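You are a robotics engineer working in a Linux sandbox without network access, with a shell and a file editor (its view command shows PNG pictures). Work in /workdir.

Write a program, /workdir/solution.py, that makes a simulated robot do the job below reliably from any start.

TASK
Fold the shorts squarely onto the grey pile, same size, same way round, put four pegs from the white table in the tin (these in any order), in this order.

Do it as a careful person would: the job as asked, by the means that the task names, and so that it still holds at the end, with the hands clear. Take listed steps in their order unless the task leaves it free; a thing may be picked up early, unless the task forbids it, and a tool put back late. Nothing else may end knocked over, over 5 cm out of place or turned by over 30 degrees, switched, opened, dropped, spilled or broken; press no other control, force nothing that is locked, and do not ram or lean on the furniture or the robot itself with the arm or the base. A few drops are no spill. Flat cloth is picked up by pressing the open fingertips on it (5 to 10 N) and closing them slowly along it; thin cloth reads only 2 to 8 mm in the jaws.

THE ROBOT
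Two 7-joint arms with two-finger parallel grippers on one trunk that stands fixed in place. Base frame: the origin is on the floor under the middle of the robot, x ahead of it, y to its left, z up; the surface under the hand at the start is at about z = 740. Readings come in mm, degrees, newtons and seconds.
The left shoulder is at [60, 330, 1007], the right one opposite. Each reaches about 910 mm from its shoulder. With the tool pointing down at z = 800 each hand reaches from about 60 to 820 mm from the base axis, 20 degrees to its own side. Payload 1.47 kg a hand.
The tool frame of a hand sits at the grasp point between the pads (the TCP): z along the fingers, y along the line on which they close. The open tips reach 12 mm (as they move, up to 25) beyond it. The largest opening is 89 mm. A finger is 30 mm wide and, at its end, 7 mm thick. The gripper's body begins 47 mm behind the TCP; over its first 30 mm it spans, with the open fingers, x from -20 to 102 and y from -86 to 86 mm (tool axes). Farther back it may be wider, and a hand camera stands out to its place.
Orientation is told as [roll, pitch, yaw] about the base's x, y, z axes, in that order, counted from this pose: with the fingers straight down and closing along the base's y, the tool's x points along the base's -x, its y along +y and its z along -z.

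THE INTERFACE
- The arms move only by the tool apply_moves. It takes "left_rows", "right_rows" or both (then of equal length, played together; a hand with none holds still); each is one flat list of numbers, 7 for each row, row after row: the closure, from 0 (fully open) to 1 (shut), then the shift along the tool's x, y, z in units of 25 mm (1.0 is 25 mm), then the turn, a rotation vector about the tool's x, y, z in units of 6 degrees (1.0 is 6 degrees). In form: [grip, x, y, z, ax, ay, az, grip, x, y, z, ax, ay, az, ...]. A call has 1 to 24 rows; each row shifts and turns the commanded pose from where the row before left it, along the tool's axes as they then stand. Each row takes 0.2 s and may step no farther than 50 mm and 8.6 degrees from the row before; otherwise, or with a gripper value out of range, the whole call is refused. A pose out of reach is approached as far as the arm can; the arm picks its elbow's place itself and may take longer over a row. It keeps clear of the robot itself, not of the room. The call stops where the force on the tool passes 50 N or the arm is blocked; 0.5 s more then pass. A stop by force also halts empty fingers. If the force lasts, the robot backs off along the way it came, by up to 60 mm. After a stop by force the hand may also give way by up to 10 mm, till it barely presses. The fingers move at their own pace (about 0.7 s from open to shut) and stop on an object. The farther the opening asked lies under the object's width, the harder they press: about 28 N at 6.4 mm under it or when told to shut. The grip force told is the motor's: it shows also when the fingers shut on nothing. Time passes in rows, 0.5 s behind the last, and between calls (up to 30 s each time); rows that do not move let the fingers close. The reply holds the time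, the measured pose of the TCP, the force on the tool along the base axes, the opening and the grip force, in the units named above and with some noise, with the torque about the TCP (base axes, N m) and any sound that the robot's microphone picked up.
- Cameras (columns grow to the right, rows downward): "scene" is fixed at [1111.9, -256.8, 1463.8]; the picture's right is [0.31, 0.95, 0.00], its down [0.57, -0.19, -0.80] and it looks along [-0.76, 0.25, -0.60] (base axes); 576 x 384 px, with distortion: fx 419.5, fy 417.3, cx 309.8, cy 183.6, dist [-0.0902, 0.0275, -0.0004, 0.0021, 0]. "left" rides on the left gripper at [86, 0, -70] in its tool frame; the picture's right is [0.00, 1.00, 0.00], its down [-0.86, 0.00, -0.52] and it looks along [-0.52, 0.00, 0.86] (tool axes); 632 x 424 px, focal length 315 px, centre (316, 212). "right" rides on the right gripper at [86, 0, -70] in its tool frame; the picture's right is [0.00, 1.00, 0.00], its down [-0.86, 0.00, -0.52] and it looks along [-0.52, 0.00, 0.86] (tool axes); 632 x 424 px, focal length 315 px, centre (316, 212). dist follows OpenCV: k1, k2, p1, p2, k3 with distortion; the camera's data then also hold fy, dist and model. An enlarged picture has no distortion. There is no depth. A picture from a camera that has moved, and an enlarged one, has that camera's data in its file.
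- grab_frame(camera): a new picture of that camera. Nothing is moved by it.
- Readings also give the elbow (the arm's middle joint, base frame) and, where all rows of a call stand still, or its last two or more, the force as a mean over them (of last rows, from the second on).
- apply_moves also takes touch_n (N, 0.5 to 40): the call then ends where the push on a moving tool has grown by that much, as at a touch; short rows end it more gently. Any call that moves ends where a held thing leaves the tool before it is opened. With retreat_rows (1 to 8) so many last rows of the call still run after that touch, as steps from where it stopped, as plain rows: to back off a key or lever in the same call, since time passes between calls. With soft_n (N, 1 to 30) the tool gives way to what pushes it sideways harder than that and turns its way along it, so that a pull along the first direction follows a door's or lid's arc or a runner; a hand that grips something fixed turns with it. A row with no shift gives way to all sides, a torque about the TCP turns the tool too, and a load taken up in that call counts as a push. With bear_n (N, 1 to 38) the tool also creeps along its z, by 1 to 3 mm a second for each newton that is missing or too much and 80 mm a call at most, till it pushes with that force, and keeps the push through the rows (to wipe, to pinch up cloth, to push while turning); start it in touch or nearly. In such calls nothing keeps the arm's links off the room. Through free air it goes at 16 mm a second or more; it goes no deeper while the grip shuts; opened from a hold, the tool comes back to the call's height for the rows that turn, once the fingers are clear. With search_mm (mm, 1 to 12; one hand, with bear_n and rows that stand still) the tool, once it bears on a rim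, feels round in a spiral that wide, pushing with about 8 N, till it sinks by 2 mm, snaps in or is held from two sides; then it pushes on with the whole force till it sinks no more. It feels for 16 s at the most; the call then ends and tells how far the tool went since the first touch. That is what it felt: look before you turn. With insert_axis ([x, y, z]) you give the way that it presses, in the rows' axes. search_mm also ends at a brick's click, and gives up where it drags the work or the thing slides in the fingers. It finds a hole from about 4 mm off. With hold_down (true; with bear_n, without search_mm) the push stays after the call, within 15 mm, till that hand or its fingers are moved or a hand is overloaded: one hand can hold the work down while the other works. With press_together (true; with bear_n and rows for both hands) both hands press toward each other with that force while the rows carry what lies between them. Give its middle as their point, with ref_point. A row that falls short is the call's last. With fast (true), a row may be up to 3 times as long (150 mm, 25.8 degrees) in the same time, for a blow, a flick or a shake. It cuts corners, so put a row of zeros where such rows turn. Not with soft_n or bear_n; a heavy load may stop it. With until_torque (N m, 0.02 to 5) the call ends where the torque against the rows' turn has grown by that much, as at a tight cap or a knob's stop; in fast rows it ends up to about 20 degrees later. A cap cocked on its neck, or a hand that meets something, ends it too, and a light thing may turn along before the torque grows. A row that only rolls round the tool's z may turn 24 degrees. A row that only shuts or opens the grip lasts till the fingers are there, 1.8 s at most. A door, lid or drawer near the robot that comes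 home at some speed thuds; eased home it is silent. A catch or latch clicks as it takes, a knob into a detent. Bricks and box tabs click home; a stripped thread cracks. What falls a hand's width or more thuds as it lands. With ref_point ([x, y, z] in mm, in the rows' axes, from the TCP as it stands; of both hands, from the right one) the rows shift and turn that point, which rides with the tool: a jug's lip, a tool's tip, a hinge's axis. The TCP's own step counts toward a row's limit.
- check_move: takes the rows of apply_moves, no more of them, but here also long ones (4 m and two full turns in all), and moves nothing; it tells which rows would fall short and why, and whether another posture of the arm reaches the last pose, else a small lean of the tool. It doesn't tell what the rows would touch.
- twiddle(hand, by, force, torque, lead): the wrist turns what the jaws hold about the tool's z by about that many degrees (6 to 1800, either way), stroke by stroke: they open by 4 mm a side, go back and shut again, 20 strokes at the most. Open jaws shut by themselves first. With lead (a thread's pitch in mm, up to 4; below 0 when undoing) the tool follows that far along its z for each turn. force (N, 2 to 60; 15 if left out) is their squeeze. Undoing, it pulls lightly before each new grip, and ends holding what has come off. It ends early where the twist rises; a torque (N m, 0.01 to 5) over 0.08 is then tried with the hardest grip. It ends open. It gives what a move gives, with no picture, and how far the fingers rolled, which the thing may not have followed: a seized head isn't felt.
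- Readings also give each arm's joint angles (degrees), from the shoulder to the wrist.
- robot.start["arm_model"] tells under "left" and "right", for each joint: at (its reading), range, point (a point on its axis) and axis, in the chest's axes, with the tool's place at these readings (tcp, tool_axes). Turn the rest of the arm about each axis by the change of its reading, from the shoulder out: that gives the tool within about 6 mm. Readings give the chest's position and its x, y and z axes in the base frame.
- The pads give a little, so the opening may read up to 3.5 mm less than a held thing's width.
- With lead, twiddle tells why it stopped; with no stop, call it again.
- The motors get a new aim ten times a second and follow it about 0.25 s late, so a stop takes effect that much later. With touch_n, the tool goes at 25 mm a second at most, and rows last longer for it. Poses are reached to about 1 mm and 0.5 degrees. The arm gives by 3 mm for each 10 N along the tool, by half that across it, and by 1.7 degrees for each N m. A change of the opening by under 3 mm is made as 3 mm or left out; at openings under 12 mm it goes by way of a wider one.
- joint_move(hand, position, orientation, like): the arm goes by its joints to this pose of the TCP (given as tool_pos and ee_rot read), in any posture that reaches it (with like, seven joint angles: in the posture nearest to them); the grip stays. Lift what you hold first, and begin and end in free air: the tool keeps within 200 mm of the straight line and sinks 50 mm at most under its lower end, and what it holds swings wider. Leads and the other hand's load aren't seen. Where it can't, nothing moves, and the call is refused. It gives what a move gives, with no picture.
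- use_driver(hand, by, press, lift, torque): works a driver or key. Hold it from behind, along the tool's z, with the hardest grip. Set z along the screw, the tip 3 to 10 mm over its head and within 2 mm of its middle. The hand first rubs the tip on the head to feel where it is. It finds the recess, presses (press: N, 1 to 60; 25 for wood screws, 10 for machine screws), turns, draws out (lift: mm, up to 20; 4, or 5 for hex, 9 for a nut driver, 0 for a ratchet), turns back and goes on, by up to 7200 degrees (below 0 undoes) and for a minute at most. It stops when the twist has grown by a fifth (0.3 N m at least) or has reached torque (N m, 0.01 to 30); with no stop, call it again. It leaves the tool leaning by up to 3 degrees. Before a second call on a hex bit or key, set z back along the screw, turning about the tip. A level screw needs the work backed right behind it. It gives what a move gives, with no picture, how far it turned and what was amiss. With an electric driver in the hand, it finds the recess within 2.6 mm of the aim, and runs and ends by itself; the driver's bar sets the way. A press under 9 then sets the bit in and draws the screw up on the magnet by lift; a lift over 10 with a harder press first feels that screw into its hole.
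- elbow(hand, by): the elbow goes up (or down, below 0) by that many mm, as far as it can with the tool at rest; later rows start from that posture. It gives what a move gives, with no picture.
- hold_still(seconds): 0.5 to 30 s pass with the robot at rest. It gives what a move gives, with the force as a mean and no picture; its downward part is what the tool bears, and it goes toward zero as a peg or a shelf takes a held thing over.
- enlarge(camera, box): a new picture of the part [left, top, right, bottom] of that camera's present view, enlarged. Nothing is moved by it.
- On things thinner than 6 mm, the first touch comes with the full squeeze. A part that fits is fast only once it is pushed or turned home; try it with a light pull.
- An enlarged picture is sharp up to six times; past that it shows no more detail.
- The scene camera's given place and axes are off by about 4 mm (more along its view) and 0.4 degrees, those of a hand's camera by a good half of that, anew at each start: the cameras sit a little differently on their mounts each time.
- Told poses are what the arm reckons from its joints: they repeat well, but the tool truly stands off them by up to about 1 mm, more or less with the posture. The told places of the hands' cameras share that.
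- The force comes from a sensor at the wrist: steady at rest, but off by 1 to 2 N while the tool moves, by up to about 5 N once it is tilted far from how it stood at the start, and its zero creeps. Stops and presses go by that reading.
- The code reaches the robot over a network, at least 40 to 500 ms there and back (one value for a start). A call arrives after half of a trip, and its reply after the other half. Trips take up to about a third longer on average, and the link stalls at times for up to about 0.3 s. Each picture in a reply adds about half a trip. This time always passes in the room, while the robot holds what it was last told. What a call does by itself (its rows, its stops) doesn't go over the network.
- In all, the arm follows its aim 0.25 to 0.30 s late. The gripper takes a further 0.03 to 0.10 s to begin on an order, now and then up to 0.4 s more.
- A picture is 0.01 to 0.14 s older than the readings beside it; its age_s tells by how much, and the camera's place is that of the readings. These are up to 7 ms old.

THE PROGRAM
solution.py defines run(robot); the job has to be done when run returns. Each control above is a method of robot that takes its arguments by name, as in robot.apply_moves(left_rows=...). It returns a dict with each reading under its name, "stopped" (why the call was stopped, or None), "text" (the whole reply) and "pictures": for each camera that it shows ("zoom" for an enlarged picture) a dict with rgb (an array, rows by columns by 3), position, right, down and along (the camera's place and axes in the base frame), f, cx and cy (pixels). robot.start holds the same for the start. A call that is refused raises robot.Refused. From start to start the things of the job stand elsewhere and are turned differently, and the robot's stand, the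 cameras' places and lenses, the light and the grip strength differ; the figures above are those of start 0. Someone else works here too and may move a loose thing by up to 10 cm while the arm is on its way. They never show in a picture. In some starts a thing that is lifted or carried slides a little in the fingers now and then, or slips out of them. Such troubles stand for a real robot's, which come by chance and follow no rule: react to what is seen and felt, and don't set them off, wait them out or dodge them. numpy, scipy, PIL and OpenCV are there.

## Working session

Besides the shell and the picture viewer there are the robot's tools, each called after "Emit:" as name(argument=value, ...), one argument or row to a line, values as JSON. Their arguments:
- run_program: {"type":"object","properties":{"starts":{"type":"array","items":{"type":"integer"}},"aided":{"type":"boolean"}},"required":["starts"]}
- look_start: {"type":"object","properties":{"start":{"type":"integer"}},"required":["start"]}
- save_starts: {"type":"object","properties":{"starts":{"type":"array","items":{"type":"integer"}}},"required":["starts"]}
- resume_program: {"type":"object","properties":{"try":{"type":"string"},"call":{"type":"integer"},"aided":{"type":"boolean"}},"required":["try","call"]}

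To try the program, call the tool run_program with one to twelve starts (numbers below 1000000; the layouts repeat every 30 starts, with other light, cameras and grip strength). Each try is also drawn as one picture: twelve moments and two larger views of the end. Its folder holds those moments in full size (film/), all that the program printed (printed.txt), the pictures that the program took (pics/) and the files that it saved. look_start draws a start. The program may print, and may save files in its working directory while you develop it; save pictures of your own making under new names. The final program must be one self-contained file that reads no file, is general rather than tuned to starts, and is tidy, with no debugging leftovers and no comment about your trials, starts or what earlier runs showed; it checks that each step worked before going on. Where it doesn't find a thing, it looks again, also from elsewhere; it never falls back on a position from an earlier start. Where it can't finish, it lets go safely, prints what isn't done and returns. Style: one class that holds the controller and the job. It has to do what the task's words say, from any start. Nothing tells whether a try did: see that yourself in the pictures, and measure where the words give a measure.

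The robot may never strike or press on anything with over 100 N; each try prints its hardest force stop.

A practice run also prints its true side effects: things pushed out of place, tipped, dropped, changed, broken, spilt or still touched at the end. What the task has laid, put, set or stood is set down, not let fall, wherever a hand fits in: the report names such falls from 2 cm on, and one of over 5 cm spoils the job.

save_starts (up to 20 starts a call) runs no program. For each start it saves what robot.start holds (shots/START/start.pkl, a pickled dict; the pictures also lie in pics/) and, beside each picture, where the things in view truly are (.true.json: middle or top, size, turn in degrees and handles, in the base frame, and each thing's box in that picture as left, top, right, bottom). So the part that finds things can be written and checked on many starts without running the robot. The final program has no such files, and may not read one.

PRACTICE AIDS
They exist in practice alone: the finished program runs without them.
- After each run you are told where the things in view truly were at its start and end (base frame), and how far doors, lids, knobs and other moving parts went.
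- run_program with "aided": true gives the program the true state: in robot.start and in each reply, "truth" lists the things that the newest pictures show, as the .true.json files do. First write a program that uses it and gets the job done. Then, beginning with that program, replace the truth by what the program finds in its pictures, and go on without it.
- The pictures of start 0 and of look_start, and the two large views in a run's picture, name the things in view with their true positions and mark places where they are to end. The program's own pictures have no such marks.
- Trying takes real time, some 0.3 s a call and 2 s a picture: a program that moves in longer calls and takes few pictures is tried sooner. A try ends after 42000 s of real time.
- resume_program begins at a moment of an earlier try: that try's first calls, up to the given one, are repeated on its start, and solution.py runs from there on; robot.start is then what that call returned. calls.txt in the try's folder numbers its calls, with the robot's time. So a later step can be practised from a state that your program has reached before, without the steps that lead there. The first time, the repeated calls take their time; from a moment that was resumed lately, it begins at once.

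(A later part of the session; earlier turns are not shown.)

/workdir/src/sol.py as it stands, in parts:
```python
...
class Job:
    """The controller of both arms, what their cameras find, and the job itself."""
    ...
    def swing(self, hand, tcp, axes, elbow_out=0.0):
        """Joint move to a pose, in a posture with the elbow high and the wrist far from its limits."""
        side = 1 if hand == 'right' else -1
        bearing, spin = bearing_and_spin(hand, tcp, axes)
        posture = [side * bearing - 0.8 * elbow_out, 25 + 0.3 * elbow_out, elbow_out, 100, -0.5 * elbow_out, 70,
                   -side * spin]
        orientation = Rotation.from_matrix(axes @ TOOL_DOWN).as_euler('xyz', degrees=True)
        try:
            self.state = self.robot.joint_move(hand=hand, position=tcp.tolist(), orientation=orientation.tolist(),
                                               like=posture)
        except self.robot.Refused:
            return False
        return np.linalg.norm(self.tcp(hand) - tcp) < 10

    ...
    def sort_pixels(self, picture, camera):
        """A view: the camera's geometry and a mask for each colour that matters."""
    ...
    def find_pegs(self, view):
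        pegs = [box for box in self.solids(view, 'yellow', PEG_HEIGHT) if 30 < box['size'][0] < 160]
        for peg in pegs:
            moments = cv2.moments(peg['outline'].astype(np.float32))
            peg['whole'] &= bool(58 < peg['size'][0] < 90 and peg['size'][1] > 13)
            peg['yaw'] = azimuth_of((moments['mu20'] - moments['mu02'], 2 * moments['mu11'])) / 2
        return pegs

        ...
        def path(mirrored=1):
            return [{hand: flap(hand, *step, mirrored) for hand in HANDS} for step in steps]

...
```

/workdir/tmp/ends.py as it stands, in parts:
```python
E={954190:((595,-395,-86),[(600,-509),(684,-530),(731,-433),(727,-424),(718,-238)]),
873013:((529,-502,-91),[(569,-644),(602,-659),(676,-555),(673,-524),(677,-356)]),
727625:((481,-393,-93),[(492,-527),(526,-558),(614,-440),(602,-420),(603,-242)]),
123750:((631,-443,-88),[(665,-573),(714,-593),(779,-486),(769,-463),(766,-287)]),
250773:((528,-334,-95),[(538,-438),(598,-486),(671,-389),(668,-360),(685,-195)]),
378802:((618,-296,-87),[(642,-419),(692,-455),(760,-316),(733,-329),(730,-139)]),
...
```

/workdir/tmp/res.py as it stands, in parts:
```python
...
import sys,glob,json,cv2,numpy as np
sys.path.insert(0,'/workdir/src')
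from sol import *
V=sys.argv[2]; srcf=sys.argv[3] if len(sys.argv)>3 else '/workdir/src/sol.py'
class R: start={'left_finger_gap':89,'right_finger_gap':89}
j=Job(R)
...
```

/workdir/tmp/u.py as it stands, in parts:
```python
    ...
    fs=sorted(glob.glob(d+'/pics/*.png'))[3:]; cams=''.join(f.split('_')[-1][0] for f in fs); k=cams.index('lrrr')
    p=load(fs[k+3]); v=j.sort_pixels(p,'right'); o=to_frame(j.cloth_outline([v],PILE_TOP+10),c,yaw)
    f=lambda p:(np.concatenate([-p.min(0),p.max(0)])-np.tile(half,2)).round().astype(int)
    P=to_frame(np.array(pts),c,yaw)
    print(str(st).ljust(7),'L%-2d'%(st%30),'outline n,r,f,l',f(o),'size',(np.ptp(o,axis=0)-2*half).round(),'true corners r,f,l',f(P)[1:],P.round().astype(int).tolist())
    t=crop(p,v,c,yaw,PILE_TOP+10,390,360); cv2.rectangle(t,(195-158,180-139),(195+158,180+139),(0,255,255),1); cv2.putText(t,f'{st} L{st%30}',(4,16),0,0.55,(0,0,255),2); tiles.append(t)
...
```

Emit:
run_program(
  starts=[461584,248647,583551,862321,792119,716569,713489,23582,312583,704466,186119,909101],
)

```text
start 461584: the program ran to its end; ended at 278 s after 162 calls; force stops 0; side effects: none; picture: runs/088_start461584/film.png
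truly, at the start (base frame, mm): blue shorts middle [563.0, 120.0, 742.0], its own corners (two of the hem, then the upper outer ends) [[325.0, 438.0, 745.0], [325.0, -198.0, 745.0], [805.0, -79.0, 746.0], [804.0, 315.0, 750.0]], the middle of its top edge [805.0, 120.0, 742.0], 100% lying open; peg middle [339.0, -300.0, 748.0], turned 167.0 degrees; peg tin top [560.0, 477.0, 744.0], turned -90.0 degrees; peg middle [299.0, -194.0, 748.0], turned 78.0 degrees; peg middle [354.0, 541.0, 748.0], turned -54.0 degrees; peg middle [435.0, 471.0, 748.0], turned 104.0 degrees; tin middle [560.0, 477.0, 763.0], turned -90.0 degrees
truly, at the end (base frame, mm): blue shorts middle [556.0, -354.0, 782.0], its own corners (two of the hem, then the upper outer ends) [[581.0, -494.0, 774.0], [637.0, -513.0, 763.0], [714.0, -377.0, 773.0], [695.0, -422.0, 786.0]], the middle of its top edge [695.0, -226.0, 799.0], 30% lying open; peg middle [564.0, 524.0, 752.0], turned 180.0 degrees; peg tin top [564.0, 504.0, 744.0], turned -90.0 degrees; peg middle [564.0, 484.0, 752.0], turned 180.0 degrees; peg middle [582.0, 503.0, 768.0], turned -90.0 degrees; peg middle [544.0, 505.0, 768.0], turned -90.0 degrees; tin middle [564.0, 504.0, 762.0], turned -90.0 degrees; folded grey shorts middle [568.0, -356.0, 764.0], turned -88.0 degrees; folded grey shorts middle [574.0, -349.0, 748.0], turned -90.0 degrees
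truly, parts that move: kitchen scale tare button slides from 0 (shut) to 2 (open) mm: -0 at the start, -0 to -0 on the way, -0 at the end

start 248647: the program ran to its end; ended at 292 s after 158 calls; force stops 0; side effects: none; picture: runs/088_start248647/film.png
truly, at the start (base frame, mm): blue shorts middle [563.0, 20.0, 742.0], its own corners (two of the hem, then the upper outer ends) [[326.0, 338.0, 744.0], [325.0, -298.0, 745.0], [805.0, -179.0, 746.0], [804.0, 215.0, 750.0]], the middle of its top edge [805.0, 20.0, 742.0], 100% lying open; peg middle [428.0, 432.0, 748.0], turned -2.0 degrees; peg tin top [560.0, 377.0, 744.0], turned -90.0 degrees; peg middle [370.0, -438.0, 748.0], turned 175.0 degrees; peg middle [372.0, -360.0, 748.0], turned 7.0 degrees; peg middle [431.0, 354.0, 748.0], turned 7.0 degrees; folded grey shorts middle [571.0, -456.0, 764.0], turned -88.0 degrees; tin middle [560.0, 377.0, 763.0], turned -90.0 degrees; folded grey shorts middle [576.0, -450.0, 748.0], turned -91.0 degrees
truly, at the end (base frame, mm): blue shorts middle [556.0, -451.0, 783.0], its own corners (two of the hem, then the upper outer ends) [[606.0, -592.0, 776.0], [643.0, -617.0, 752.0], [710.0, -500.0, 775.0], [714.0, -482.0, 791.0]], the middle of its top edge [690.0, -303.0, 774.0], 32% lying open; peg middle [554.0, 400.0, 768.0], turned 90.0 degrees; peg tin top [571.0, 400.0, 744.0], turned -90.0 degrees; peg middle [592.0, 401.0, 768.0], turned -89.0 degrees; peg middle [570.0, 416.0, 752.0], turned 0.0 degrees; peg middle [573.0, 377.0, 752.0], turned 0.0 degrees; tin middle [571.0, 400.0, 762.0], turned -90.0 degrees; folded grey shorts middle [571.0, -456.0, 764.0], turned -88.0 degrees; folded grey shorts middle [576.0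, -450.0, 748.0], turned -91.0 degrees

start 583551: the program ran to its end; ended at 235 s after 138 calls; force stops 0; side effects: none; picture: runs/088_start583551/film.png
truly, at the start (base frame, mm): blue shorts middle [563.0, 120.0, 742.0], its own corners (two of the hem, then the upper outer ends) [[325.0, 438.0, 745.0], [325.0, -197.0, 745.0], [805.0, -78.0, 746.0], [804.0, 315.0, 750.0]], the middle of its top edge [805.0, 120.0, 742.0], 100% lying open; peg middle [340.0, 475.0, 748.0], turned -171.0 degrees; peg tin top [560.0, 477.0, 744.0], turned -90.0 degrees; peg middle [344.0, -335.0, 748.0], turned 162.0 degrees; peg middle [447.0, 535.0, 748.0], turned 72.0 degrees; peg middle [374.0, -242.0, 748.0], turned -11.0 degrees; tin middle [560.0, 477.0, 763.0], turned -90.0 degrees
truly, at the end (base frame, mm): blue shorts middle [575.0, -345.0, 781.0], its own corners (two of the hem, then the upper outer ends) [[629.0, -507.0, 772.0], [666.0, -513.0, 764.0], [729.0, -398.0, 775.0], [719.0, -389.0, 795.0]], the middle of its top edge [718.0, -202.0, 786.0], 31% lying open; peg middle [581.0, 509.0, 768.0], turned -90.0 degrees; peg tin top [563.0, 507.0, 744.0], turned -90.0 degrees; peg middle [563.0, 525.0, 752.0], turned -180.0 degrees; peg middle [563.0, 486.0, 752.0], turned 0.0 degrees; peg middle [543.0, 509.0, 768.0], turned 90.0 degrees; tin middle [563.0, 507.0, 762.0], turned -90.0 degrees; folded grey shorts middle [588.0, -355.0, 764.0], turned -87.0 degrees; folded grey shorts middle [593.0, -348.0, 748.0], turned -90.0 degrees

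start 862321: the program ran to its end; ended at 225 s after 120 calls; force stops 0; side effects: none; picture: runs/088_start862321/film.png
truly, at the start (base frame, mm): blue shorts middle [563.0, 70.0, 742.0], its own corners (two of the hem, then the upper outer ends) [[325.0, 388.0, 745.0], [325.0, -248.0, 745.0], [805.0, -128.0, 746.0], [804.0, 265.0, 750.0]], the middle of its top edge [805.0, 70.0, 742.0], 100% lying open; peg middle [354.0, -291.0, 748.0], turned -14.0 degrees; peg tin top [504.0, 473.0, 744.0], turned -175.0 degrees; peg middle [758.0, 353.0, 748.0], turned -11.0 degrees; peg middle [337.0, 482.0, 748.0], turned 114.0 degrees; peg middle [362.0, -377.0, 748.0], turned -154.0 degrees; tin middle [504.0, 473.0, 762.0], turned -175.0 degrees; folded grey shorts middle [576.0, -397.0, 764.0], turned -87.0 degrees; folded grey shorts middle [581.0, -391.0, 748.0], turned -89.0 degrees
truly, at the end (base frame, mm): blue shorts middle [561.0, -387.0, 782.0], its own corners (two of the hem, then the upper outer ends) [[635.0, -548.0, 773.0], [654.0, -549.0, 749.0], [705.0, -446.0, 775.0], [702.0, -426.0, 793.0]], the middle of its top edge [695.0, -248.0, 774.0], 31% lying open; peg middle [520.0, 472.0, 768.0], turned -84.0 degrees; peg tin top [504.0, 473.0, 744.0], turned -175.0 degrees; peg middle [503.0, 494.0, 752.0], turned 6.0 degrees; peg middle [508.0, 456.0, 752.0], turned 5.0 degrees; peg middle [482.0, 473.0, 768.0], turned 97.0 degrees; tin middle [504.0, 473.0, 762.0], turned -175.0 degrees; folded grey shorts middle [576.0, -397.0, 764.0], turned -87.0 degrees; folded grey shorts middle [581.0, -391.0, 748.0], turned -89.0 degrees

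start 792119: the program ran to its end; ended at 251 s after 138 calls; force stops 0; side effects: none; picture: runs/088_start792119/film.png
truly, at the start (base frame, mm): blue shorts middle [563.0, 70.0, 742.0], its own corners (two of the hem, then the upper outer ends) [[326.0, 388.0, 744.0], [325.0, -248.0, 745.0], [805.0, -129.0, 746.0], [804.0, 265.0, 750.0]], the middle of its top edge [805.0, 70.0, 742.0], 100% lying open; peg middle [373.0, -439.0, 748.0], turned -69.0 degrees; peg tin top [560.0, 427.0, 744.0], turned -90.0 degrees; peg middle [455.0, 430.0, 748.0], turned 82.0 degrees; peg middle [424.0, -278.0, 748.0], turned 162.0 degrees; peg middle [408.0, 423.0, 748.0], turned 89.0 degrees; tin middle [560.0, 427.0, 763.0], turned -90.0 degrees
truly, at the end (base frame, mm): blue shorts middle [618.0, -377.0, 782.0], its own corners (two of the hem, then the upper outer ends) [[687.0, -515.0, 773.0], [708.0, -541.0, 742.0], [769.0, -438.0, 777.0], [756.0, -401.0, 804.0]], the middle of its top edge [750.0, -240.0, 774.0], 32% lying open; peg middle [579.0, 455.0, 768.0], turned 90.0 degrees; peg tin top [559.0, 456.0, 744.0], turned -90.0 degrees; peg middle [560.0, 476.0, 752.0], turned 0.0 degrees; peg middle [562.0, 439.0, 752.0], turned 0.0 degrees; peg middle [541.0, 456.0, 768.0], turned -90.0 degrees; tin middle [559.0, 456.0, 762.0], turned -90.0 degrees; folded grey shorts middle [634.0, -388.0, 764.0], turned -88.0 degrees; folded grey shorts middle [640.0, -382.0, 748.0], turned -90.0 degrees
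truly, parts that move: kettle switch turns from 0 (shut) to 14 (open) degrees: -0 at the start, -0 to -0 on the way, -0 at the end

start 716569: the program ran to its end; ended at 271 s after 150 calls; force stops 0; side effects: none; picture: runs/088_start716569/film.png
truly, at the start (base frame, mm): blue shorts middle [563.0, 20.0, 742.0], its own corners (two of the hem, then the upper outer ends) [[326.0, 338.0, 744.0], [325.0, -298.0, 745.0], [805.0, -179.0, 746.0], [804.0, 215.0, 750.0]], the middle of its top edge [805.0, 20.0, 742.0], 100% lying open; peg middle [378.0, 407.0, 748.0], turned -92.0 degrees; peg tin top [560.0, 377.0, 744.0], turned -90.0 degrees; peg middle [438.0, 407.0, 748.0], turned 89.0 degrees; peg middle [376.0, -333.0, 748.0], turned -16.0 degrees; peg middle [358.0, -417.0, 748.0], turned 150.0 degrees; tin middle [560.0, 377.0, 763.0], turned -90.0 degrees
truly, at the end (base frame, mm): blue shorts middle [581.0, -433.0, 781.0], its own corners (two of the hem, then the upper outer ends) [[645.0, -586.0, 773.0], [679.0, -593.0, 756.0], [733.0, -481.0, 775.0], [728.0, -456.0, 802.0]], the middle of its top edge [703.0, -285.0, 773.0], 31% lying open; peg middle [545.0, 402.0, 768.0], turned -90.0 degrees; peg tin top [563.0, 403.0, 744.0], turned -90.0 degrees; peg middle [583.0, 403.0, 768.0], turned 89.0 degrees; peg middle [565.0, 420.0, 752.0], turned -180.0 degrees; peg middle [566.0, 383.0, 752.0], turned 0.0 degrees; tin middle [563.0, 403.0, 762.0], turned -90.0 degrees; folded grey shorts middle [594.0, -449.0, 764.0], turned -86.0 degrees; folded grey shorts middle [599.0, -443.0, 748.0], turned -89.0 degrees

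start 713489: the program ran to its end; ended at 251 s after 146 calls; force stops 0; side effects: none; picture: runs/088_start713489/film.png
truly, at the start (base frame, mm): blue shorts middle [563.0, 70.0, 742.0], its own corners (two of the hem, then the upper outer ends) [[325.0, 388.0, 744.0], [325.0, -248.0, 745.0], [805.0, -128.0, 746.0], [804.0, 265.0, 750.0]], the middle of its top edge [805.0, 70.0, 742.0], 100% lying open; peg middle [373.0, -439.0, 748.0], turned -69.0 degrees; peg tin top [560.0, 427.0, 744.0], turned -90.0 degrees; peg middle [454.0, 430.0, 748.0], turned 82.0 degrees; peg middle [424.0, -277.0, 748.0], turned 162.0 degrees; peg middle [407.0, 423.0, 748.0], turned 89.0 degrees; tin middle [560.0, 427.0, 763.0], turned -90.0 degrees
truly, at the end (base frame, mm): blue shorts middle [629.0, -373.0, 781.0], its own corners (two of the hem, then the upper outer ends) [[697.0, -543.0, 769.0], [732.0, -516.0, 758.0], [775.0, -405.0, 772.0], [768.0, -424.0, 795.0]], the middle of its top edge [752.0, -230.0, 795.0], 32% lying open; peg middle [580.0, 459.0, 768.0], turned 90.0 degrees; peg tin top [560.0, 459.0, 744.0], turned -90.0 degrees; peg middle [564.0, 477.0, 752.0], turned 0.0 degrees; peg middle [561.0, 438.0, 752.0], turned 0.0 degrees; peg middle [543.0, 456.0, 768.0], turned -90.0 degrees; tin middle [560.0, 459.0, 762.0], turned -90.0 degrees; folded grey shorts middle [634.0, -388.0, 764.0], turned -88.0 degrees; folded grey shorts middle [640.0, -381.0, 748.0], turned -90.0 degrees

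start 23582: the program ran to its end; ended at 225 s after 120 calls; force stops 0; side effects: none; picture: runs/088_start23582/film.png
truly, at the start (base frame, mm): blue shorts middle [513.0, 70.0, 742.0], its own corners (two of the hem, then the upper outer ends) [[275.0, 388.0, 745.0], [275.0, -247.0, 746.0], [755.0, -129.0, 746.0], [754.0, 265.0, 750.0]], the middle of its top edge [755.0, 70.0, 742.0], 100% lying open; peg middle [294.0, 421.0, 748.0], turned 174.0 degrees; peg tin top [583.0, 462.0, 744.0], turned -173.0 degrees; peg middle [314.0, -371.0, 748.0], turned -177.0 degrees; peg middle [302.0, -287.0, 748.0], turned -1.0 degrees; peg middle [454.0, 421.0, 748.0], turned 144.0 degrees; folded grey shorts middle [516.0, -395.0, 765.0], turned -89.0 degrees; folded grey shorts middle [522.0, -389.0, 749.0], turned -91.0 degrees; tin middle [583.0, 462.0, 762.0], turned -173.0 degrees
truly, at the end (base frame, mm): blue shorts middle [532.0, -366.0, 781.0], its own corners (two of the hem, then the upper outer ends) [[562.0, -542.0, 773.0], [583.0, -559.0, 743.0], [667.0, -447.0, 774.0], [670.0, -418.0, 799.0]], the middle of its top edge [687.0, -249.0, 774.0], 32% lying open; peg middle [602.0, 465.0, 768.0], turned -83.0 degrees; peg tin top [583.0, 462.0, 744.0], turned -173.0 degrees; peg middle [579.0, 482.0, 752.0], turned -173.0 degrees; peg middle [586.0, 444.0, 752.0], turned -173.0 degrees; peg middle [564.0, 460.0, 768.0], turned 97.0 degrees; tin middle [583.0, 462.0, 762.0], turned -173.0 degrees; folded grey shorts middle [536.0, -381.0, 764.0], turned -99.0 degrees; folded grey shorts middle [543.0, -375.0, 748.0], turned -101.0 degrees

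start 312583: the program ran to its end; ended at 273 s after 148 calls; force stops 0; side effects: none; picture: runs/088_start312583/film.png
truly, at the start (base frame, mm): blue shorts middle [513.0, -30.0, 742.0], its own corners (two of the hem, then the upper outer ends) [[275.0, 288.0, 744.0], [275.0, -348.0, 745.0], [755.0, -229.0, 746.0], [754.0, 165.0, 750.0]], the middle of its top edge [755.0, -30.0, 742.0], 100% lying open; peg middle [272.0, 363.0, 748.0], turned 27.0 degrees; peg tin top [510.0, 327.0, 744.0], turned -90.0 degrees; peg middle [308.0, -391.0, 748.0], turned 180.0 degrees; peg middle [360.0, 322.0, 748.0], turned -20.0 degrees; peg middle [262.0, -527.0, 748.0], turned -62.0 degrees; tin middle [510.0, 327.0, 763.0], turned -90.0 degrees; folded grey shorts middle [529.0, -502.0, 764.0], turned -91.0 degrees; folded grey shorts middle [535.0, -496.0, 748.0], turned -93.0 degrees
truly, at the end (base frame, mm): blue shorts middle [521.0, -487.0, 781.0], its own corners (two of the hem, then the upper outer ends) [[561.0, -658.0, 770.0], [605.0, -665.0, 745.0], [668.0, -543.0, 775.0], [672.0, -508.0, 794.0]], the middle of its top edge [655.0, -345.0, 774.0], 32% lying open; peg middle [495.0, 356.0, 768.0], turned 90.0 degrees; peg tin top [513.0, 357.0, 744.0], turned -90.0 degrees; peg middle [533.0, 357.0, 768.0], turned -90.0 degrees; peg middle [512.0, 374.0, 752.0], turned 0.0 degrees; peg middle [513.0, 335.0, 752.0], turned 0.0 degrees; tin middle [513.0, 357.0, 762.0], turned -90.0 degrees; folded grey shorts middle [529.0, -502.0, 764.0], turned -91.0 degrees; folded grey shorts middle [535.0, -496.0, 748.0], turned -93.0 degrees

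start 704466: the program ran to its end; ended at 270 s after 139 calls; force stops 0; side effects: none; picture: runs/088_start704466/film.png
truly, at the start (base frame, mm): blue shorts middle [513.0, 120.0, 742.0], its own corners (two of the hem, then the upper outer ends) [[276.0, 438.0, 744.0], [275.0, -198.0, 745.0], [755.0, -79.0, 745.0], [754.0, 316.0, 749.0]], the middle of its top edge [755.0, 120.0, 742.0], 100% lying open; peg middle [286.0, 515.0, 748.0], turned 53.0 degrees; peg tin top [510.0, 477.0, 744.0], turned -90.0 degrees; peg middle [386.0, 476.0, 748.0], turned -88.0 degrees; peg middle [319.0, -448.0, 748.0], turned 110.0 degrees; peg middle [321.0, -219.0, 748.0], turned -15.0 degrees; tin middle [510.0, 477.0, 763.0], turned -90.0 degrees; folded grey shorts middle [531.0, -345.0, 765.0], turned -88.0 degrees; folded grey shorts middle [537.0, -339.0, 749.0], turned -91.0 degrees
truly, at the end (base frame, mm): blue shorts middle [513.0, -326.0, 782.0], its own corners (two of the hem, then the upper outer ends) [[576.0, -507.0, 778.0], [615.0, -483.0, 774.0], [658.0, -385.0, 777.0], [663.0, -362.0, 790.0]], the middle of its top edge [651.0, -187.0, 776.0], 32% lying open; peg middle [521.0, 507.0, 768.0], turned -90.0 degrees; peg tin top [506.0, 507.0, 744.0], turned -90.0 degrees; peg middle [507.0, 526.0, 752.0], turned 0.0 degrees; peg middle [506.0, 488.0, 752.0], turned 180.0 degrees; peg middle [484.0, 510.0, 768.0], turned 90.0 degrees; tin middle [506.0, 507.0, 762.0], turned -90.0 degrees; folded grey shorts middle [531.0, -345.0, 764.0], turned -88.0 degrees; folded grey shorts middle [537.0, -339.0, 748.0], turned -91.0 degrees
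truly, parts that move: kettle switch turns from 0 (shut) to 14 (open) degrees: -0 at the start, -0 to -0 on the way, -0 at the end

start 186119: the program ran to its end; ended at 358 s after 177 calls; force stops 0; side effects: none; picture: runs/088_start186119/film.png
truly, at the start (base frame, mm): blue shorts middle [563.0, 70.0, 742.0], its own corners (two of the hem, then the upper outer ends) [[325.0, 388.0, 744.0], [325.0, -248.0, 745.0], [805.0, -128.0, 746.0], [804.0, 265.0, 750.0]], the middle of its top edge [805.0, 70.0, 742.0], 100% lying open; peg middle [373.0, -439.0, 748.0], turned -69.0 degrees; peg tin top [560.0, 427.0, 744.0], turned -90.0 degrees; peg middle [454.0, 430.0, 748.0], turned 82.0 degrees; peg middle [424.0, -277.0, 748.0], turned 162.0 degrees; peg middle [407.0, 423.0, 748.0], turned 89.0 degrees; tin middle [560.0, 427.0, 763.0], turned -90.0 degrees; folded grey shorts middle [634.0, -388.0, 764.0], turned -88.0 degrees; folded grey shorts middle [640.0, -381.0, 748.0], turned -90.0 degrees
truly, at the end (base frame, mm): blue shorts middle [619.0, -372.0, 782.0], its own corners (two of the hem, then the upper outer ends) [[669.0, -504.0, 774.0], [726.0, -536.0, 747.0], [773.0, -421.0, 775.0], [772.0, -402.0, 799.0]], the middle of its top edge [748.0, -224.0, 773.0], 32% lying open; peg middle [574.0, 456.0, 768.0], turned 90.0 degrees; peg tin top [557.0, 454.0, 744.0], turned -90.0 degrees; peg middle [557.0, 476.0, 752.0], turned 0.0 degrees; peg middle [558.0, 438.0, 752.0], turned 0.0 degrees; peg middle [536.0, 454.0, 768.0], turned -91.0 degrees; tin middle [557.0, 454.0, 762.0], turned -90.0 degrees; folded grey shorts middle [634.0, -388.0, 764.0], turned -88.0 degrees; folded grey shorts middle [640.0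, -381.0, 748.0], turned -90.0 degrees
truly, parts that move: kitchen scale tare button slides from 0 (shut) to 2 (open) mm: -0 at the start, -0 to -0 on the way, -0 at the end

start 909101: the program ran to its end; ended at 241 s after 137 calls; force stops 0; side effects: none; picture: runs/088_start909101/film.png
truly, at the start (base frame, mm): blue shorts middle [613.0, 70.0, 742.0], its own corners (two of the hem, then the upper outer ends) [[375.0, 388.0, 745.0], [375.0, -247.0, 745.0], [855.0, -128.0, 746.0], [854.0, 265.0, 750.0]], the middle of its top edge [855.0, 70.0, 742.0], 100% lying open; peg middle [349.0, 205.0, 748.0], turned 72.0 degrees; peg tin top [670.0, 465.0, 744.0], turned 11.0 degrees; peg middle [402.0, -365.0, 748.0], turned 154.0 degrees; peg middle [446.0, 436.0, 748.0], turned 28.0 degrees; peg middle [420.0, -285.0, 748.0], turned 26.0 degrees; tin middle [670.0, 465.0, 762.0], turned 11.0 degrees
truly, at the end (base frame, mm): blue shorts middle [661.0, -394.0, 786.0], its own corners (two of the hem, then the upper outer ends) [[722.0, -528.0, 775.0], [754.0, -557.0, 772.0], [774.0, -440.0, 774.0], [809.0, -441.0, 793.0]], the middle of its top edge [802.0, -255.0, 778.0], 30% lying open; peg middle [689.0, 468.0, 768.0], turned -78.0 degrees; peg tin top [670.0, 465.0, 744.0], turned 11.0 degrees; peg middle [669.0, 484.0, 752.0], turned 12.0 degrees; peg middle [675.0, 447.0, 752.0], turned 11.0 degrees; peg middle [652.0, 462.0, 768.0], turned 101.0 degrees; tin middle [670.0, 465.0, 762.0], turned 11.0 degrees; folded grey shorts middle [678.0, -402.0, 764.0], turned -89.0 degrees; folded grey shorts middle [683.0, -396.0, 748.0], turned -92.0 degrees
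```

```bash
cd /workdir; cat >> tmp/ends.py <<'E'

E.update({461584:((568,-356,-88),[(581,-494),(637,-513),(714,-377),(695,-422),(695,-226)]),
248647:((571,-456,-88),[(606,-592),(643,-617),(710,-500),(714,-482),(690,-303)]),
583551:((588,-355,-87),[(629,-507),(666,-513),(729,-398),(719,-389),(718,-202)]),
862321:((576,-397,-87),[(635,-548),(654,-549),(705,-446),(702,-426),(695,-248)]),
792119:((634,-388,-88),[(687,-515),(708,-541),(769,-438),(756,-401),(750,-240)]),
716569:((594,-449,-86),[(645,-586),(679,-593),(733,-481),(728,-456),(703,-285)]),
713489:((634,-388,-88),[(697,-543),(732,-516),(775,-405),(768,-424),(752,-230)]),
23582:((536,-381,-99),[(562,-542),(583,-559),(667,-447),(670,-418),(687,-249)]),
312583:((529,-502,-91),[(561,-658),(605,-665),(668,-543),(672,-508),(655,-345)]),
704466:((531,-345,-88),[(576,-507),(615,-483),(658,-385),(663,-362),(651,-187)]),
186119:((634,-388,-88),[(669,-504),(726,-536),(773,-421),(772,-402),(748,-224)]),
909101:((678,-402,-89),[(722,-528),(754,-557),(774,-440),(809,-441),(802,-255)])})
E
for d in runs/088_*; do echo $d $(ls $d/pics/*.png | sed 's/.*_//' | cut -c1 | tr -d '\n') $(cat $d/printed.txt); done
```

```text
runs/088_start186119 lrslrllrlrrrrlrrlllllllllllrrrllll
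runs/088_start23582 lrslrlrrrlrrllllllllll
runs/088_start248647 lrslrllrlrrrrlrrrllllllllll
runs/088_start312583 lrslrllrlrrrlrrrllllllllll
runs/088_start461584 lrslrllrlrrrlrlllllllllllrrrllll
runs/088_start583551 lrslrllrlrrrlrrllllllllll
runs/088_start704466 lrslrllrlrrrlrrllllllllll
runs/088_start713489 lrslrllrlrrrlrrrrllllllllll
runs/088_start716569 lrslrllrlrrrlrrrllllllllll
runs/088_start792119 lrslrllrlrrrlrrllllllllll
runs/088_start862321 lrslrlrrrlrrllllllllll
runs/088_start909101 lrslrlrrrrlrrllllllllllll
```

```bash
cd /workdir; sed -i "s/    p=load(fs\[k+3\]); v=j.sort_pixels(p,'right')/    last=cams.index('l',k+1)-1; p=load(fs[last]); v=j.sort_pixels(p,'right')/; s/print(str(st).ljust(7),'L%-2d'%(st%30),/print(str(st).ljust(7),'L%-2d'%(st%30),'strokes',last-k-3,/" tmp/u.py; python tmp/u.py 088; python tmp/sq.py 088
```

```text
186119  L29 strokes 1 outline n,r,f,l [ 9 -2  5  3] size [14.  1.] true corners r,f,l [-7 -1  1] [[31, -117], [87, -151], [138, -38], [137, -19], [120, 160]]
23582   L2  strokes 0 outline n,r,f,l [-9  8  6  6] size [-3. 14.] true corners r,f,l [10  1 -5] [[51, -155], [74, -168], [140, -45], [138, -16], [128, 154]]
248647  L7  strokes 1 outline n,r,f,l [ 7  4  6 -7] size [12. -3.] true corners r,f,l [  5   3 -10] [[30, -137], [66, -163], [137, -49], [142, -31], [124, 149]]
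312583  L13 strokes 0 outline n,r,f,l [-9  2  7 11] size [-2. 13.] true corners r,f,l [3 4 1] [[35, -155], [79, -162], [140, -39], [143, -4], [123, 159]]
461584  L4  strokes 0 outline n,r,f,l [ -3  -2   1 -17] size [ -1. -19.] true corners r,f,l [  1   6 -33] [[8, -138], [63, -159], [145, -26], [125, -70], [131, 125]]
583551  L21 strokes 0 outline n,r,f,l [-4 -1  4 -5] size [ 0. -6.] true corners r,f,l [  3   0 -13] [[33, -154], [70, -162], [139, -50], [129, -41], [138, 146]]
704466  L6  strokes 0 outline n,r,f,l [ 1  3 -6 -2] size [-5.  1.] true corners r,f,l [ 5 -8 -5] [[39, -163], [79, -141], [126, -44], [131, -22], [125, 154]]
713489  L29 strokes 0 outline n,r,f,l [-5  1  0  2] size [-5.  3.] true corners r,f,l [-1  1 -5] [[58, -157], [93, -131], [140, -22], [133, -41], [123, 154]]
716569  L19 strokes 0 outline n,r,f,l [-3 -8 -1  3] size [-5. -5.] true corners r,f,l [-9 -3 -3] [[41, -140], [75, -150], [136, -42], [133, -16], [120, 156]]
792119  L29 strokes 0 outline n,r,f,l [  4   6 -11  -9] size [-7. -3.] true corners r,f,l [ -3  -6 -15] [[49, -129], [69, -155], [133, -55], [121, -17], [121, 144]]
862321  L1  strokes 0 outline n,r,f,l [-1 -5 -9 -8] size [-10. -13.] true corners r,f,l [ -3 -12 -16] [[51, -154], [70, -156], [126, -56], [124, -36], [127, 143]]
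909101  L11 strokes 1 outline n,r,f,l [ 1  0  0 -2] size [ 1. -2.] true corners r,f,l [ -2  -9 -14] [[42, -127], [73, -156], [95, -40], [130, -41], [127, 145]]
088_start186119  n,r,f,l [14  2  7 14] L [121. 169.] trueL [120. 160.] R [143.  -8.] err [  5. -12.] * ang 7 pile err [-1.  0.]
088_start23582   n,r,f,l [-2 12  5 10] L [128. 164.] trueL [128. 154.] R [136. -38.] err [-5. -7.]  ang 2 pile err [ 4. -0.]
088_start248647  n,r,f,l [12 10 -3 -7] L [127. 147.] trueL [124. 149.] R [133. -48.] err [10. 10.] * ang 2 pile err [-1.  3.]
088_start312583  n,r,f,l [-5  7  9 13] L [126. 166.] trueL [123. 159.] R [145.  -4.] err [-10.  -9.] * ang 7 pile err [1. 1.]
088_start461584  n,r,f,l [  2   2   3 -14] L [133. 139.] trueL [131. 125.] R [139. -26.] err [-1. 18.] * ang 2 pile err [ 1. -0.]
088_start583551  n,r,f,l [ 1  5  1 -6] L [136. 147.] trueL [138. 146.] R [134. -48.] err [-0. 10.] * ang -1 pile err [3. 3.]
088_start704466  n,r,f,l [ 4  5 -3  3] L [124. 158.] trueL [125. 154.] R [132. -19.] err [ 5. -1.]  ang 3 pile err [-0. -2.]
088_start713489  n,r,f,l [-1  4  2  5] L [126. 160.] trueL [123. 154.] R [135. -42.] err [-2. -3.]  ang 3 pile err [ 1. -0.]
088_start716569  n,r,f,l [ 1 -2  1  5] L [120. 160.] trueL [120. 156.] R [132. -39.] err [-1. -3.]  ang 3 pile err [0. 2.]
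088_start792119  n,r,f,l [ 3  6 -3 -3] L [122. 152.] trueL [121. 144.] R [132. -53.] err [4. 5.]  ang 3 pile err [-4. -3.]
088_start862321  n,r,f,l [ 0  0 -4 -6] L [128. 144.] trueL [127. 143.] R [123. -53.] err [ 3. 13.] * ang -1 pile err [-2.  1.]
088_start909101  n,r,f,l [12  7 -9 -5] L [123. 146.] trueL [127. 145.] R [119. -47.] err [15. 11.] * ang -1 pile err [0. 3.]
```

View /workdir/tmp/a.png

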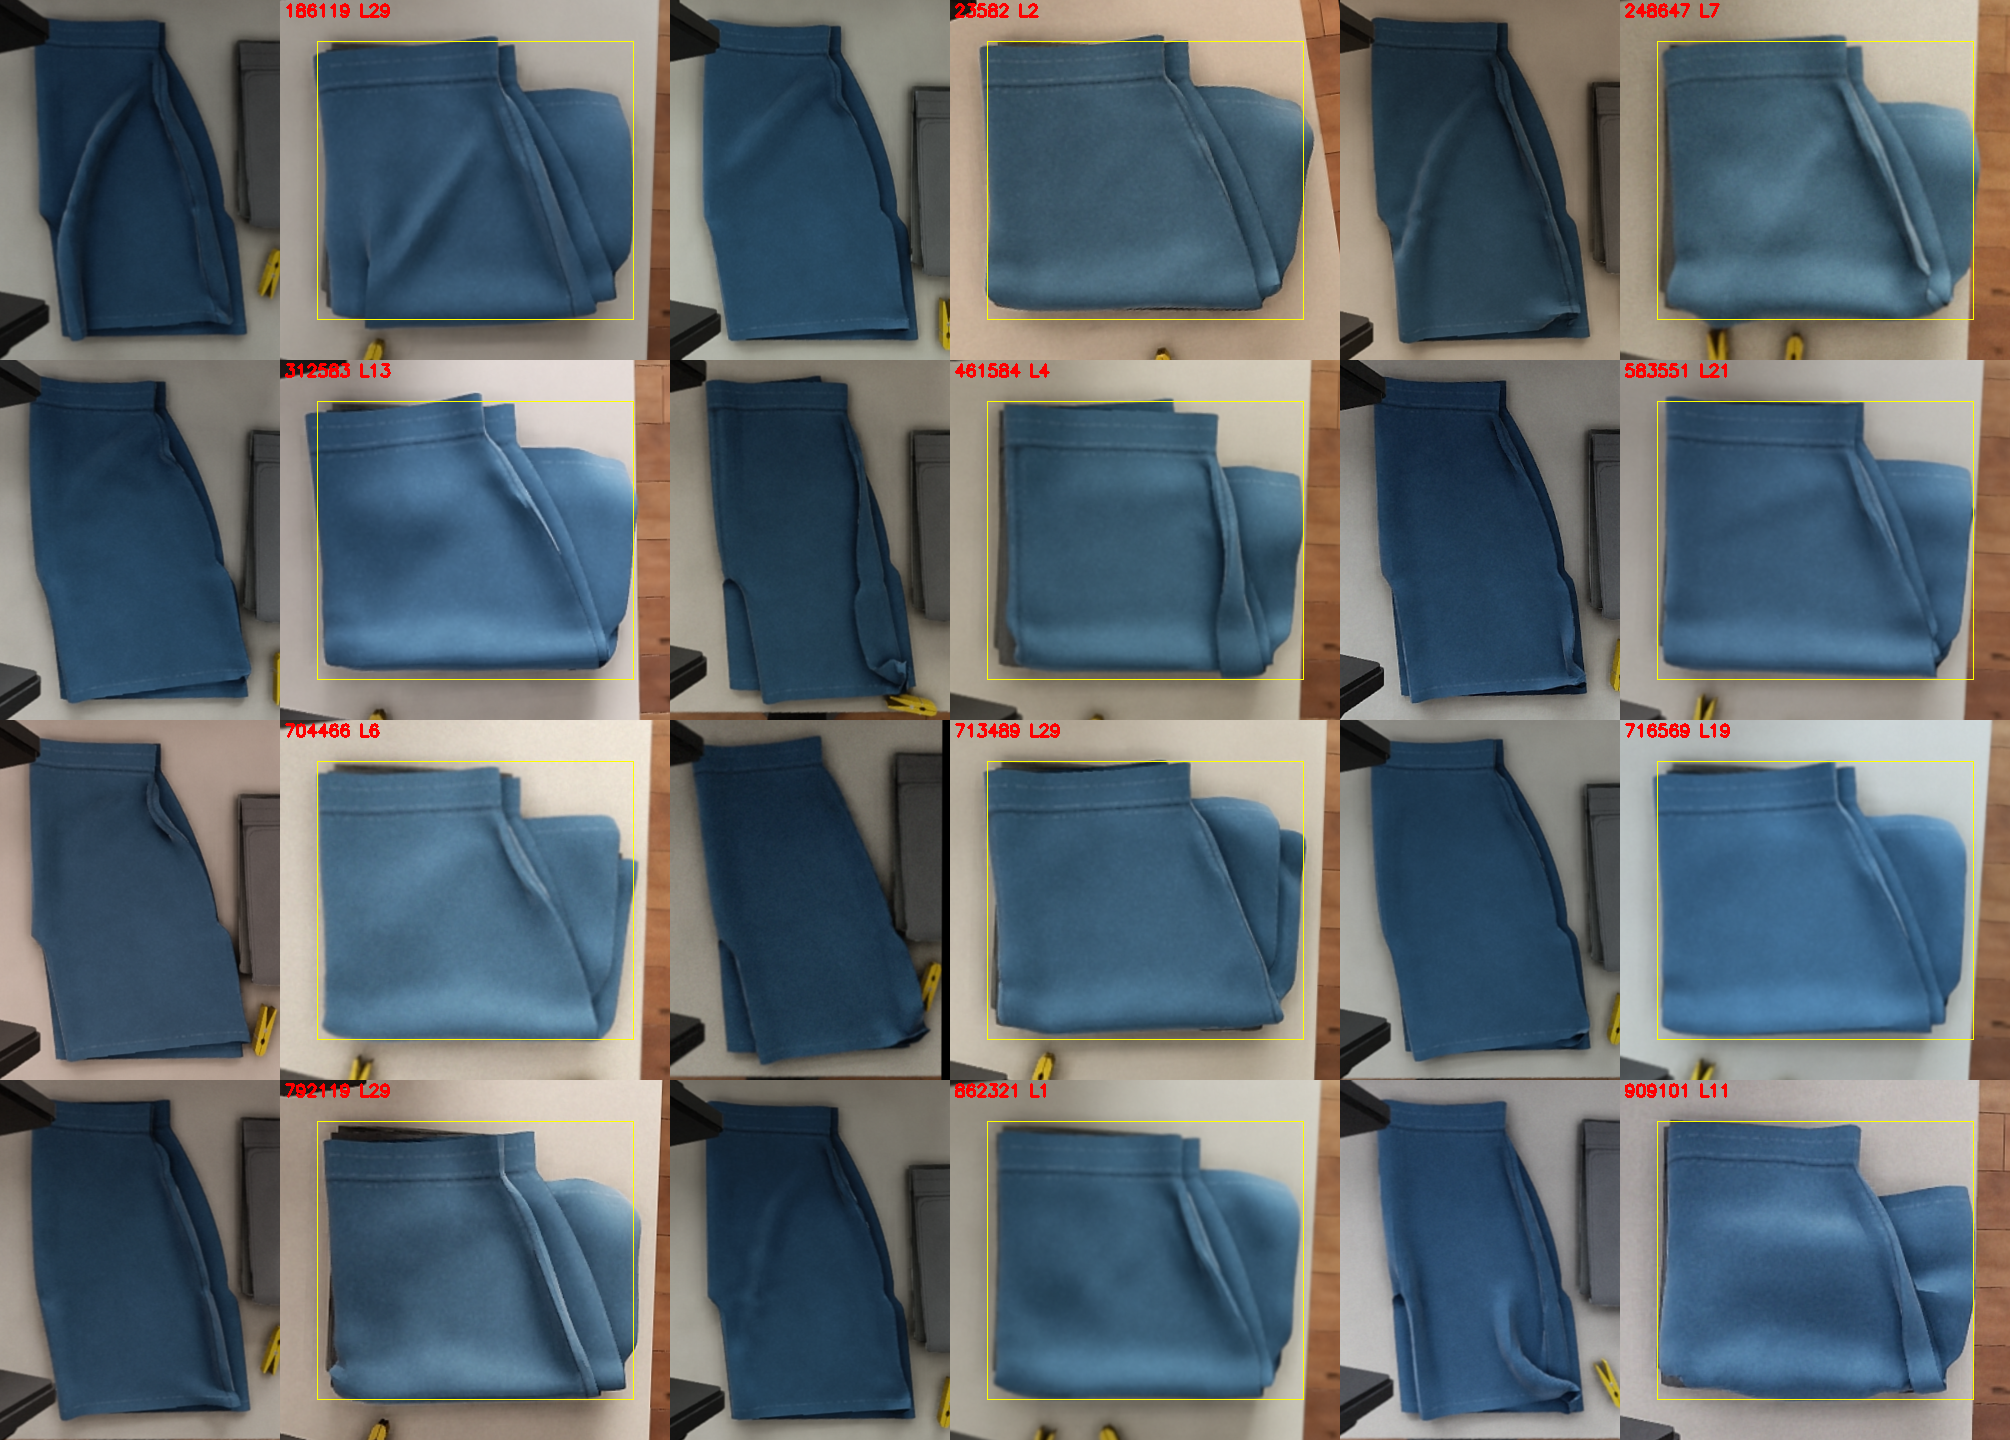

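```bash
cd /workdir; cat > tmp/pp.py <<'E'
import sys,glob,json,cv2,numpy as np
sys.path.insert(0,'/workdir/src')
from sol import *
class R: start={'left_finger_gap':60,'right_finger_gap':60}
j=Job(R)
def load(f):
    p=json.load(open(f[:-3]+'json')); p['rgb']=cv2.imread(f)[...,::-1].copy(); return p
d=glob.glob('runs/'+sys.argv[1])[0]
fs=sorted(glob.glob(d+'/pics/*.png'))[3:]; cams=''.join(f.split('_')[-1][0] for f in fs); k=cams.index('l',cams.index('lrrr')+1)
t=[]
for f in fs[k:]:
    p=load(f); cam=f.split('_')[-1][:-4]; v=j.sort_pixels(p,cam)
    print(f.split('/')[-1],np.round(p['position']).astype(int).tolist(),[(g['centre'].round().astype(int).tolist(),int(g['size'][0])) for g in j.find_pegs(v)])
    im=cv2.resize(p['rgb'][...,::-1],(316,212)).copy(); cv2.putText(im,f.split('/')[-1][:5],(4,16),0,0.55,(0,0,255),2); t.append(im)
while len(t)%6: t.append(t[0]*0)
cv2.imwrite(sys.argv[2],np.vstack([np.hstack(t[i:i+6]) for i in range(0,len(t),6)]))
E
python tmp/pp.py 088_start461584 tmp/a1.png; echo; python tmp/pp.py 088_start186119 tmp/a2.png; echo; python tmp/pp.py 088_start909101 tmp/b.png; echo; python tmp/pp.py 088_start713489 tmp/a.png
```

```text
088_left.png [566, 440, 1188] [([348, 539], 70), ([433, 476], 69)]
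093_right.png [471, -294, 1188] [([300, -194], 69), ([342, -301], 65)]
098_left.png [298, 610, 963] [([438, 474], 73), ([352, 538], 72)]
105_left.png [581, 502, 1047] [([406, 505], 50)]
114_left.png [465, 397, 964] [([435, 481], 72)]
121_left.png [583, 509, 1048] [([401, 532], 31), ([401, 498], 33)]
130_left.png [280, -278, 962] [([300, -191], 73), ([342, -297], 72)]
138_left.png [560, 525, 1048] []
142_left.png [424, -322, 963] [([336, -299], 73)]
150_left.png [560, 521, 1049] []
158_left.png [582, 500, 1048] [([374, 215], 74)]
161_left.png [566, 440, 1188] [([377, 215], 69)]
164_left.png [814, 286, 1190] []
169_right.png [472, -294, 1188] []
172_right.png [500, 7, 1188] [([383, 218], 68)]
175_right.png [830, -205, 1189] [([395, 210], 54)]
180_left.png [462, 225, 963] [([378, 220], 73)]
186_left.png [557, 520, 1050] [([540, 334], 32)]
194_left.png [581, 500, 1048] []
195_left.png [582, 500, 1049] []

093_left.png [563, 391, 1188] [([406, 428], 69), ([452, 430], 69)]
098_right.png [473, -346, 1188] [([371, -441], 70), ([424, -279], 69)]
101_right.png [402, -522, 963] [([371, -438], 73)]
118_left.png [408, 515, 963] [([407, 428], 70), ([453, 429], 70)]
125_left.png [577, 456, 1048] [([394, 456], 34)]
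134_left.png [463, 515, 963] [([452, 429], 69)]
141_left.png [579, 455, 1048] [([399, 459], 34)]
150_left.png [504, -299, 967] [([424, -276], 70)]
157_left.png [555, 476, 1048] [([570, 299], 30), ([535, 299], 31)]
165_left.png [528, 32, 962] [([442, 33], 71)]
173_left.png [556, 474, 1048] []
176_left.png [576, 455, 1048] [([538, 192], 70)]
179_left.png [563, 390, 1188] [([537, 191], 68)]
182_left.png [812, 240, 1191] [([537, 191], 70)]
187_right.png [473, -346, 1188] []
190_right.png [498, -44, 1188] [([538, 191], 71)]
193_right.png [833, -252, 1188] [([548, 185], 40)]
198_left.png [606, 142, 963] [([539, 192], 70)]
204_left.png [556, 480, 1049] [([556, 301], 41)]
212_left.png [575, 455, 1048] []
213_left.png [575, 455, 1048] []

066_left.png [612, 385, 1188] [([350, 204], 71), ([448, 436], 67)]
071_right.png [518, -350, 1188] [([399, -366], 68), ([416, -284], 70)]
074_right.png [475, -404, 963] [([419, -282], 72), ([401, -364], 72)]
091_left.png [321, 123, 962] [([444, 430], 67), ([349, 205], 65)]
098_left.png [324, 123, 963] [([444, 430], 66), ([431, 223], 66)]
102_left.png [463, 301, 963] [([432, 223], 68)]
109_left.png [692, 470, 1048] [([451, 437], 65)]
118_left.png [524, 476, 963] [([446, 436], 69)]
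125_left.png [693, 468, 1048] []
134_left.png [490, -242, 962] [([421, -286], 69)]
142_left.png [670, 483, 1046] [([702, 318], 37)]
151_left.png [574, 28, 963] [([492, 29], 68)]
158_left.png [666, 483, 1048] [([718, 321], 32), ([684, 318], 39)]
166_left.png [691, 469, 1047] []
167_left.png [691, 469, 1046] []

081_left.png [568, 392, 1188] [([410, 431], 67), ([455, 429], 69)]
085_right.png [475, -344, 1189] [([373, -439], 70), ([430, -279], 69)]
089_right.png [405, -518, 964] [([374, -439], 71)]
096_right.png [405, -519, 961] [([319, -417], 72)]
098_right.png [353, -495, 963] [([430, -278], 71), ([320, -417], 71)]
115_left.png [410, 518, 962] [([457, 431], 70), ([410, 433], 70)]
122_left.png [582, 461, 1048] [([408, 455], 34)]
131_left.png [465, 514, 963] [([456, 430], 70)]
138_left.png [583, 460, 1048] [([402, 454], 34)]
147_left.png [509, -294, 968] [([427, -280], 69)]
154_left.png [560, 477, 1050] [([549, 300], 30)]
162_left.png [530, 31, 963] [([447, 30], 70)]
169_left.png [562, 478, 1049] [([566, 301], 37)]
177_left.png [580, 460, 1048] []
178_left.png [581, 460, 1048] []
```

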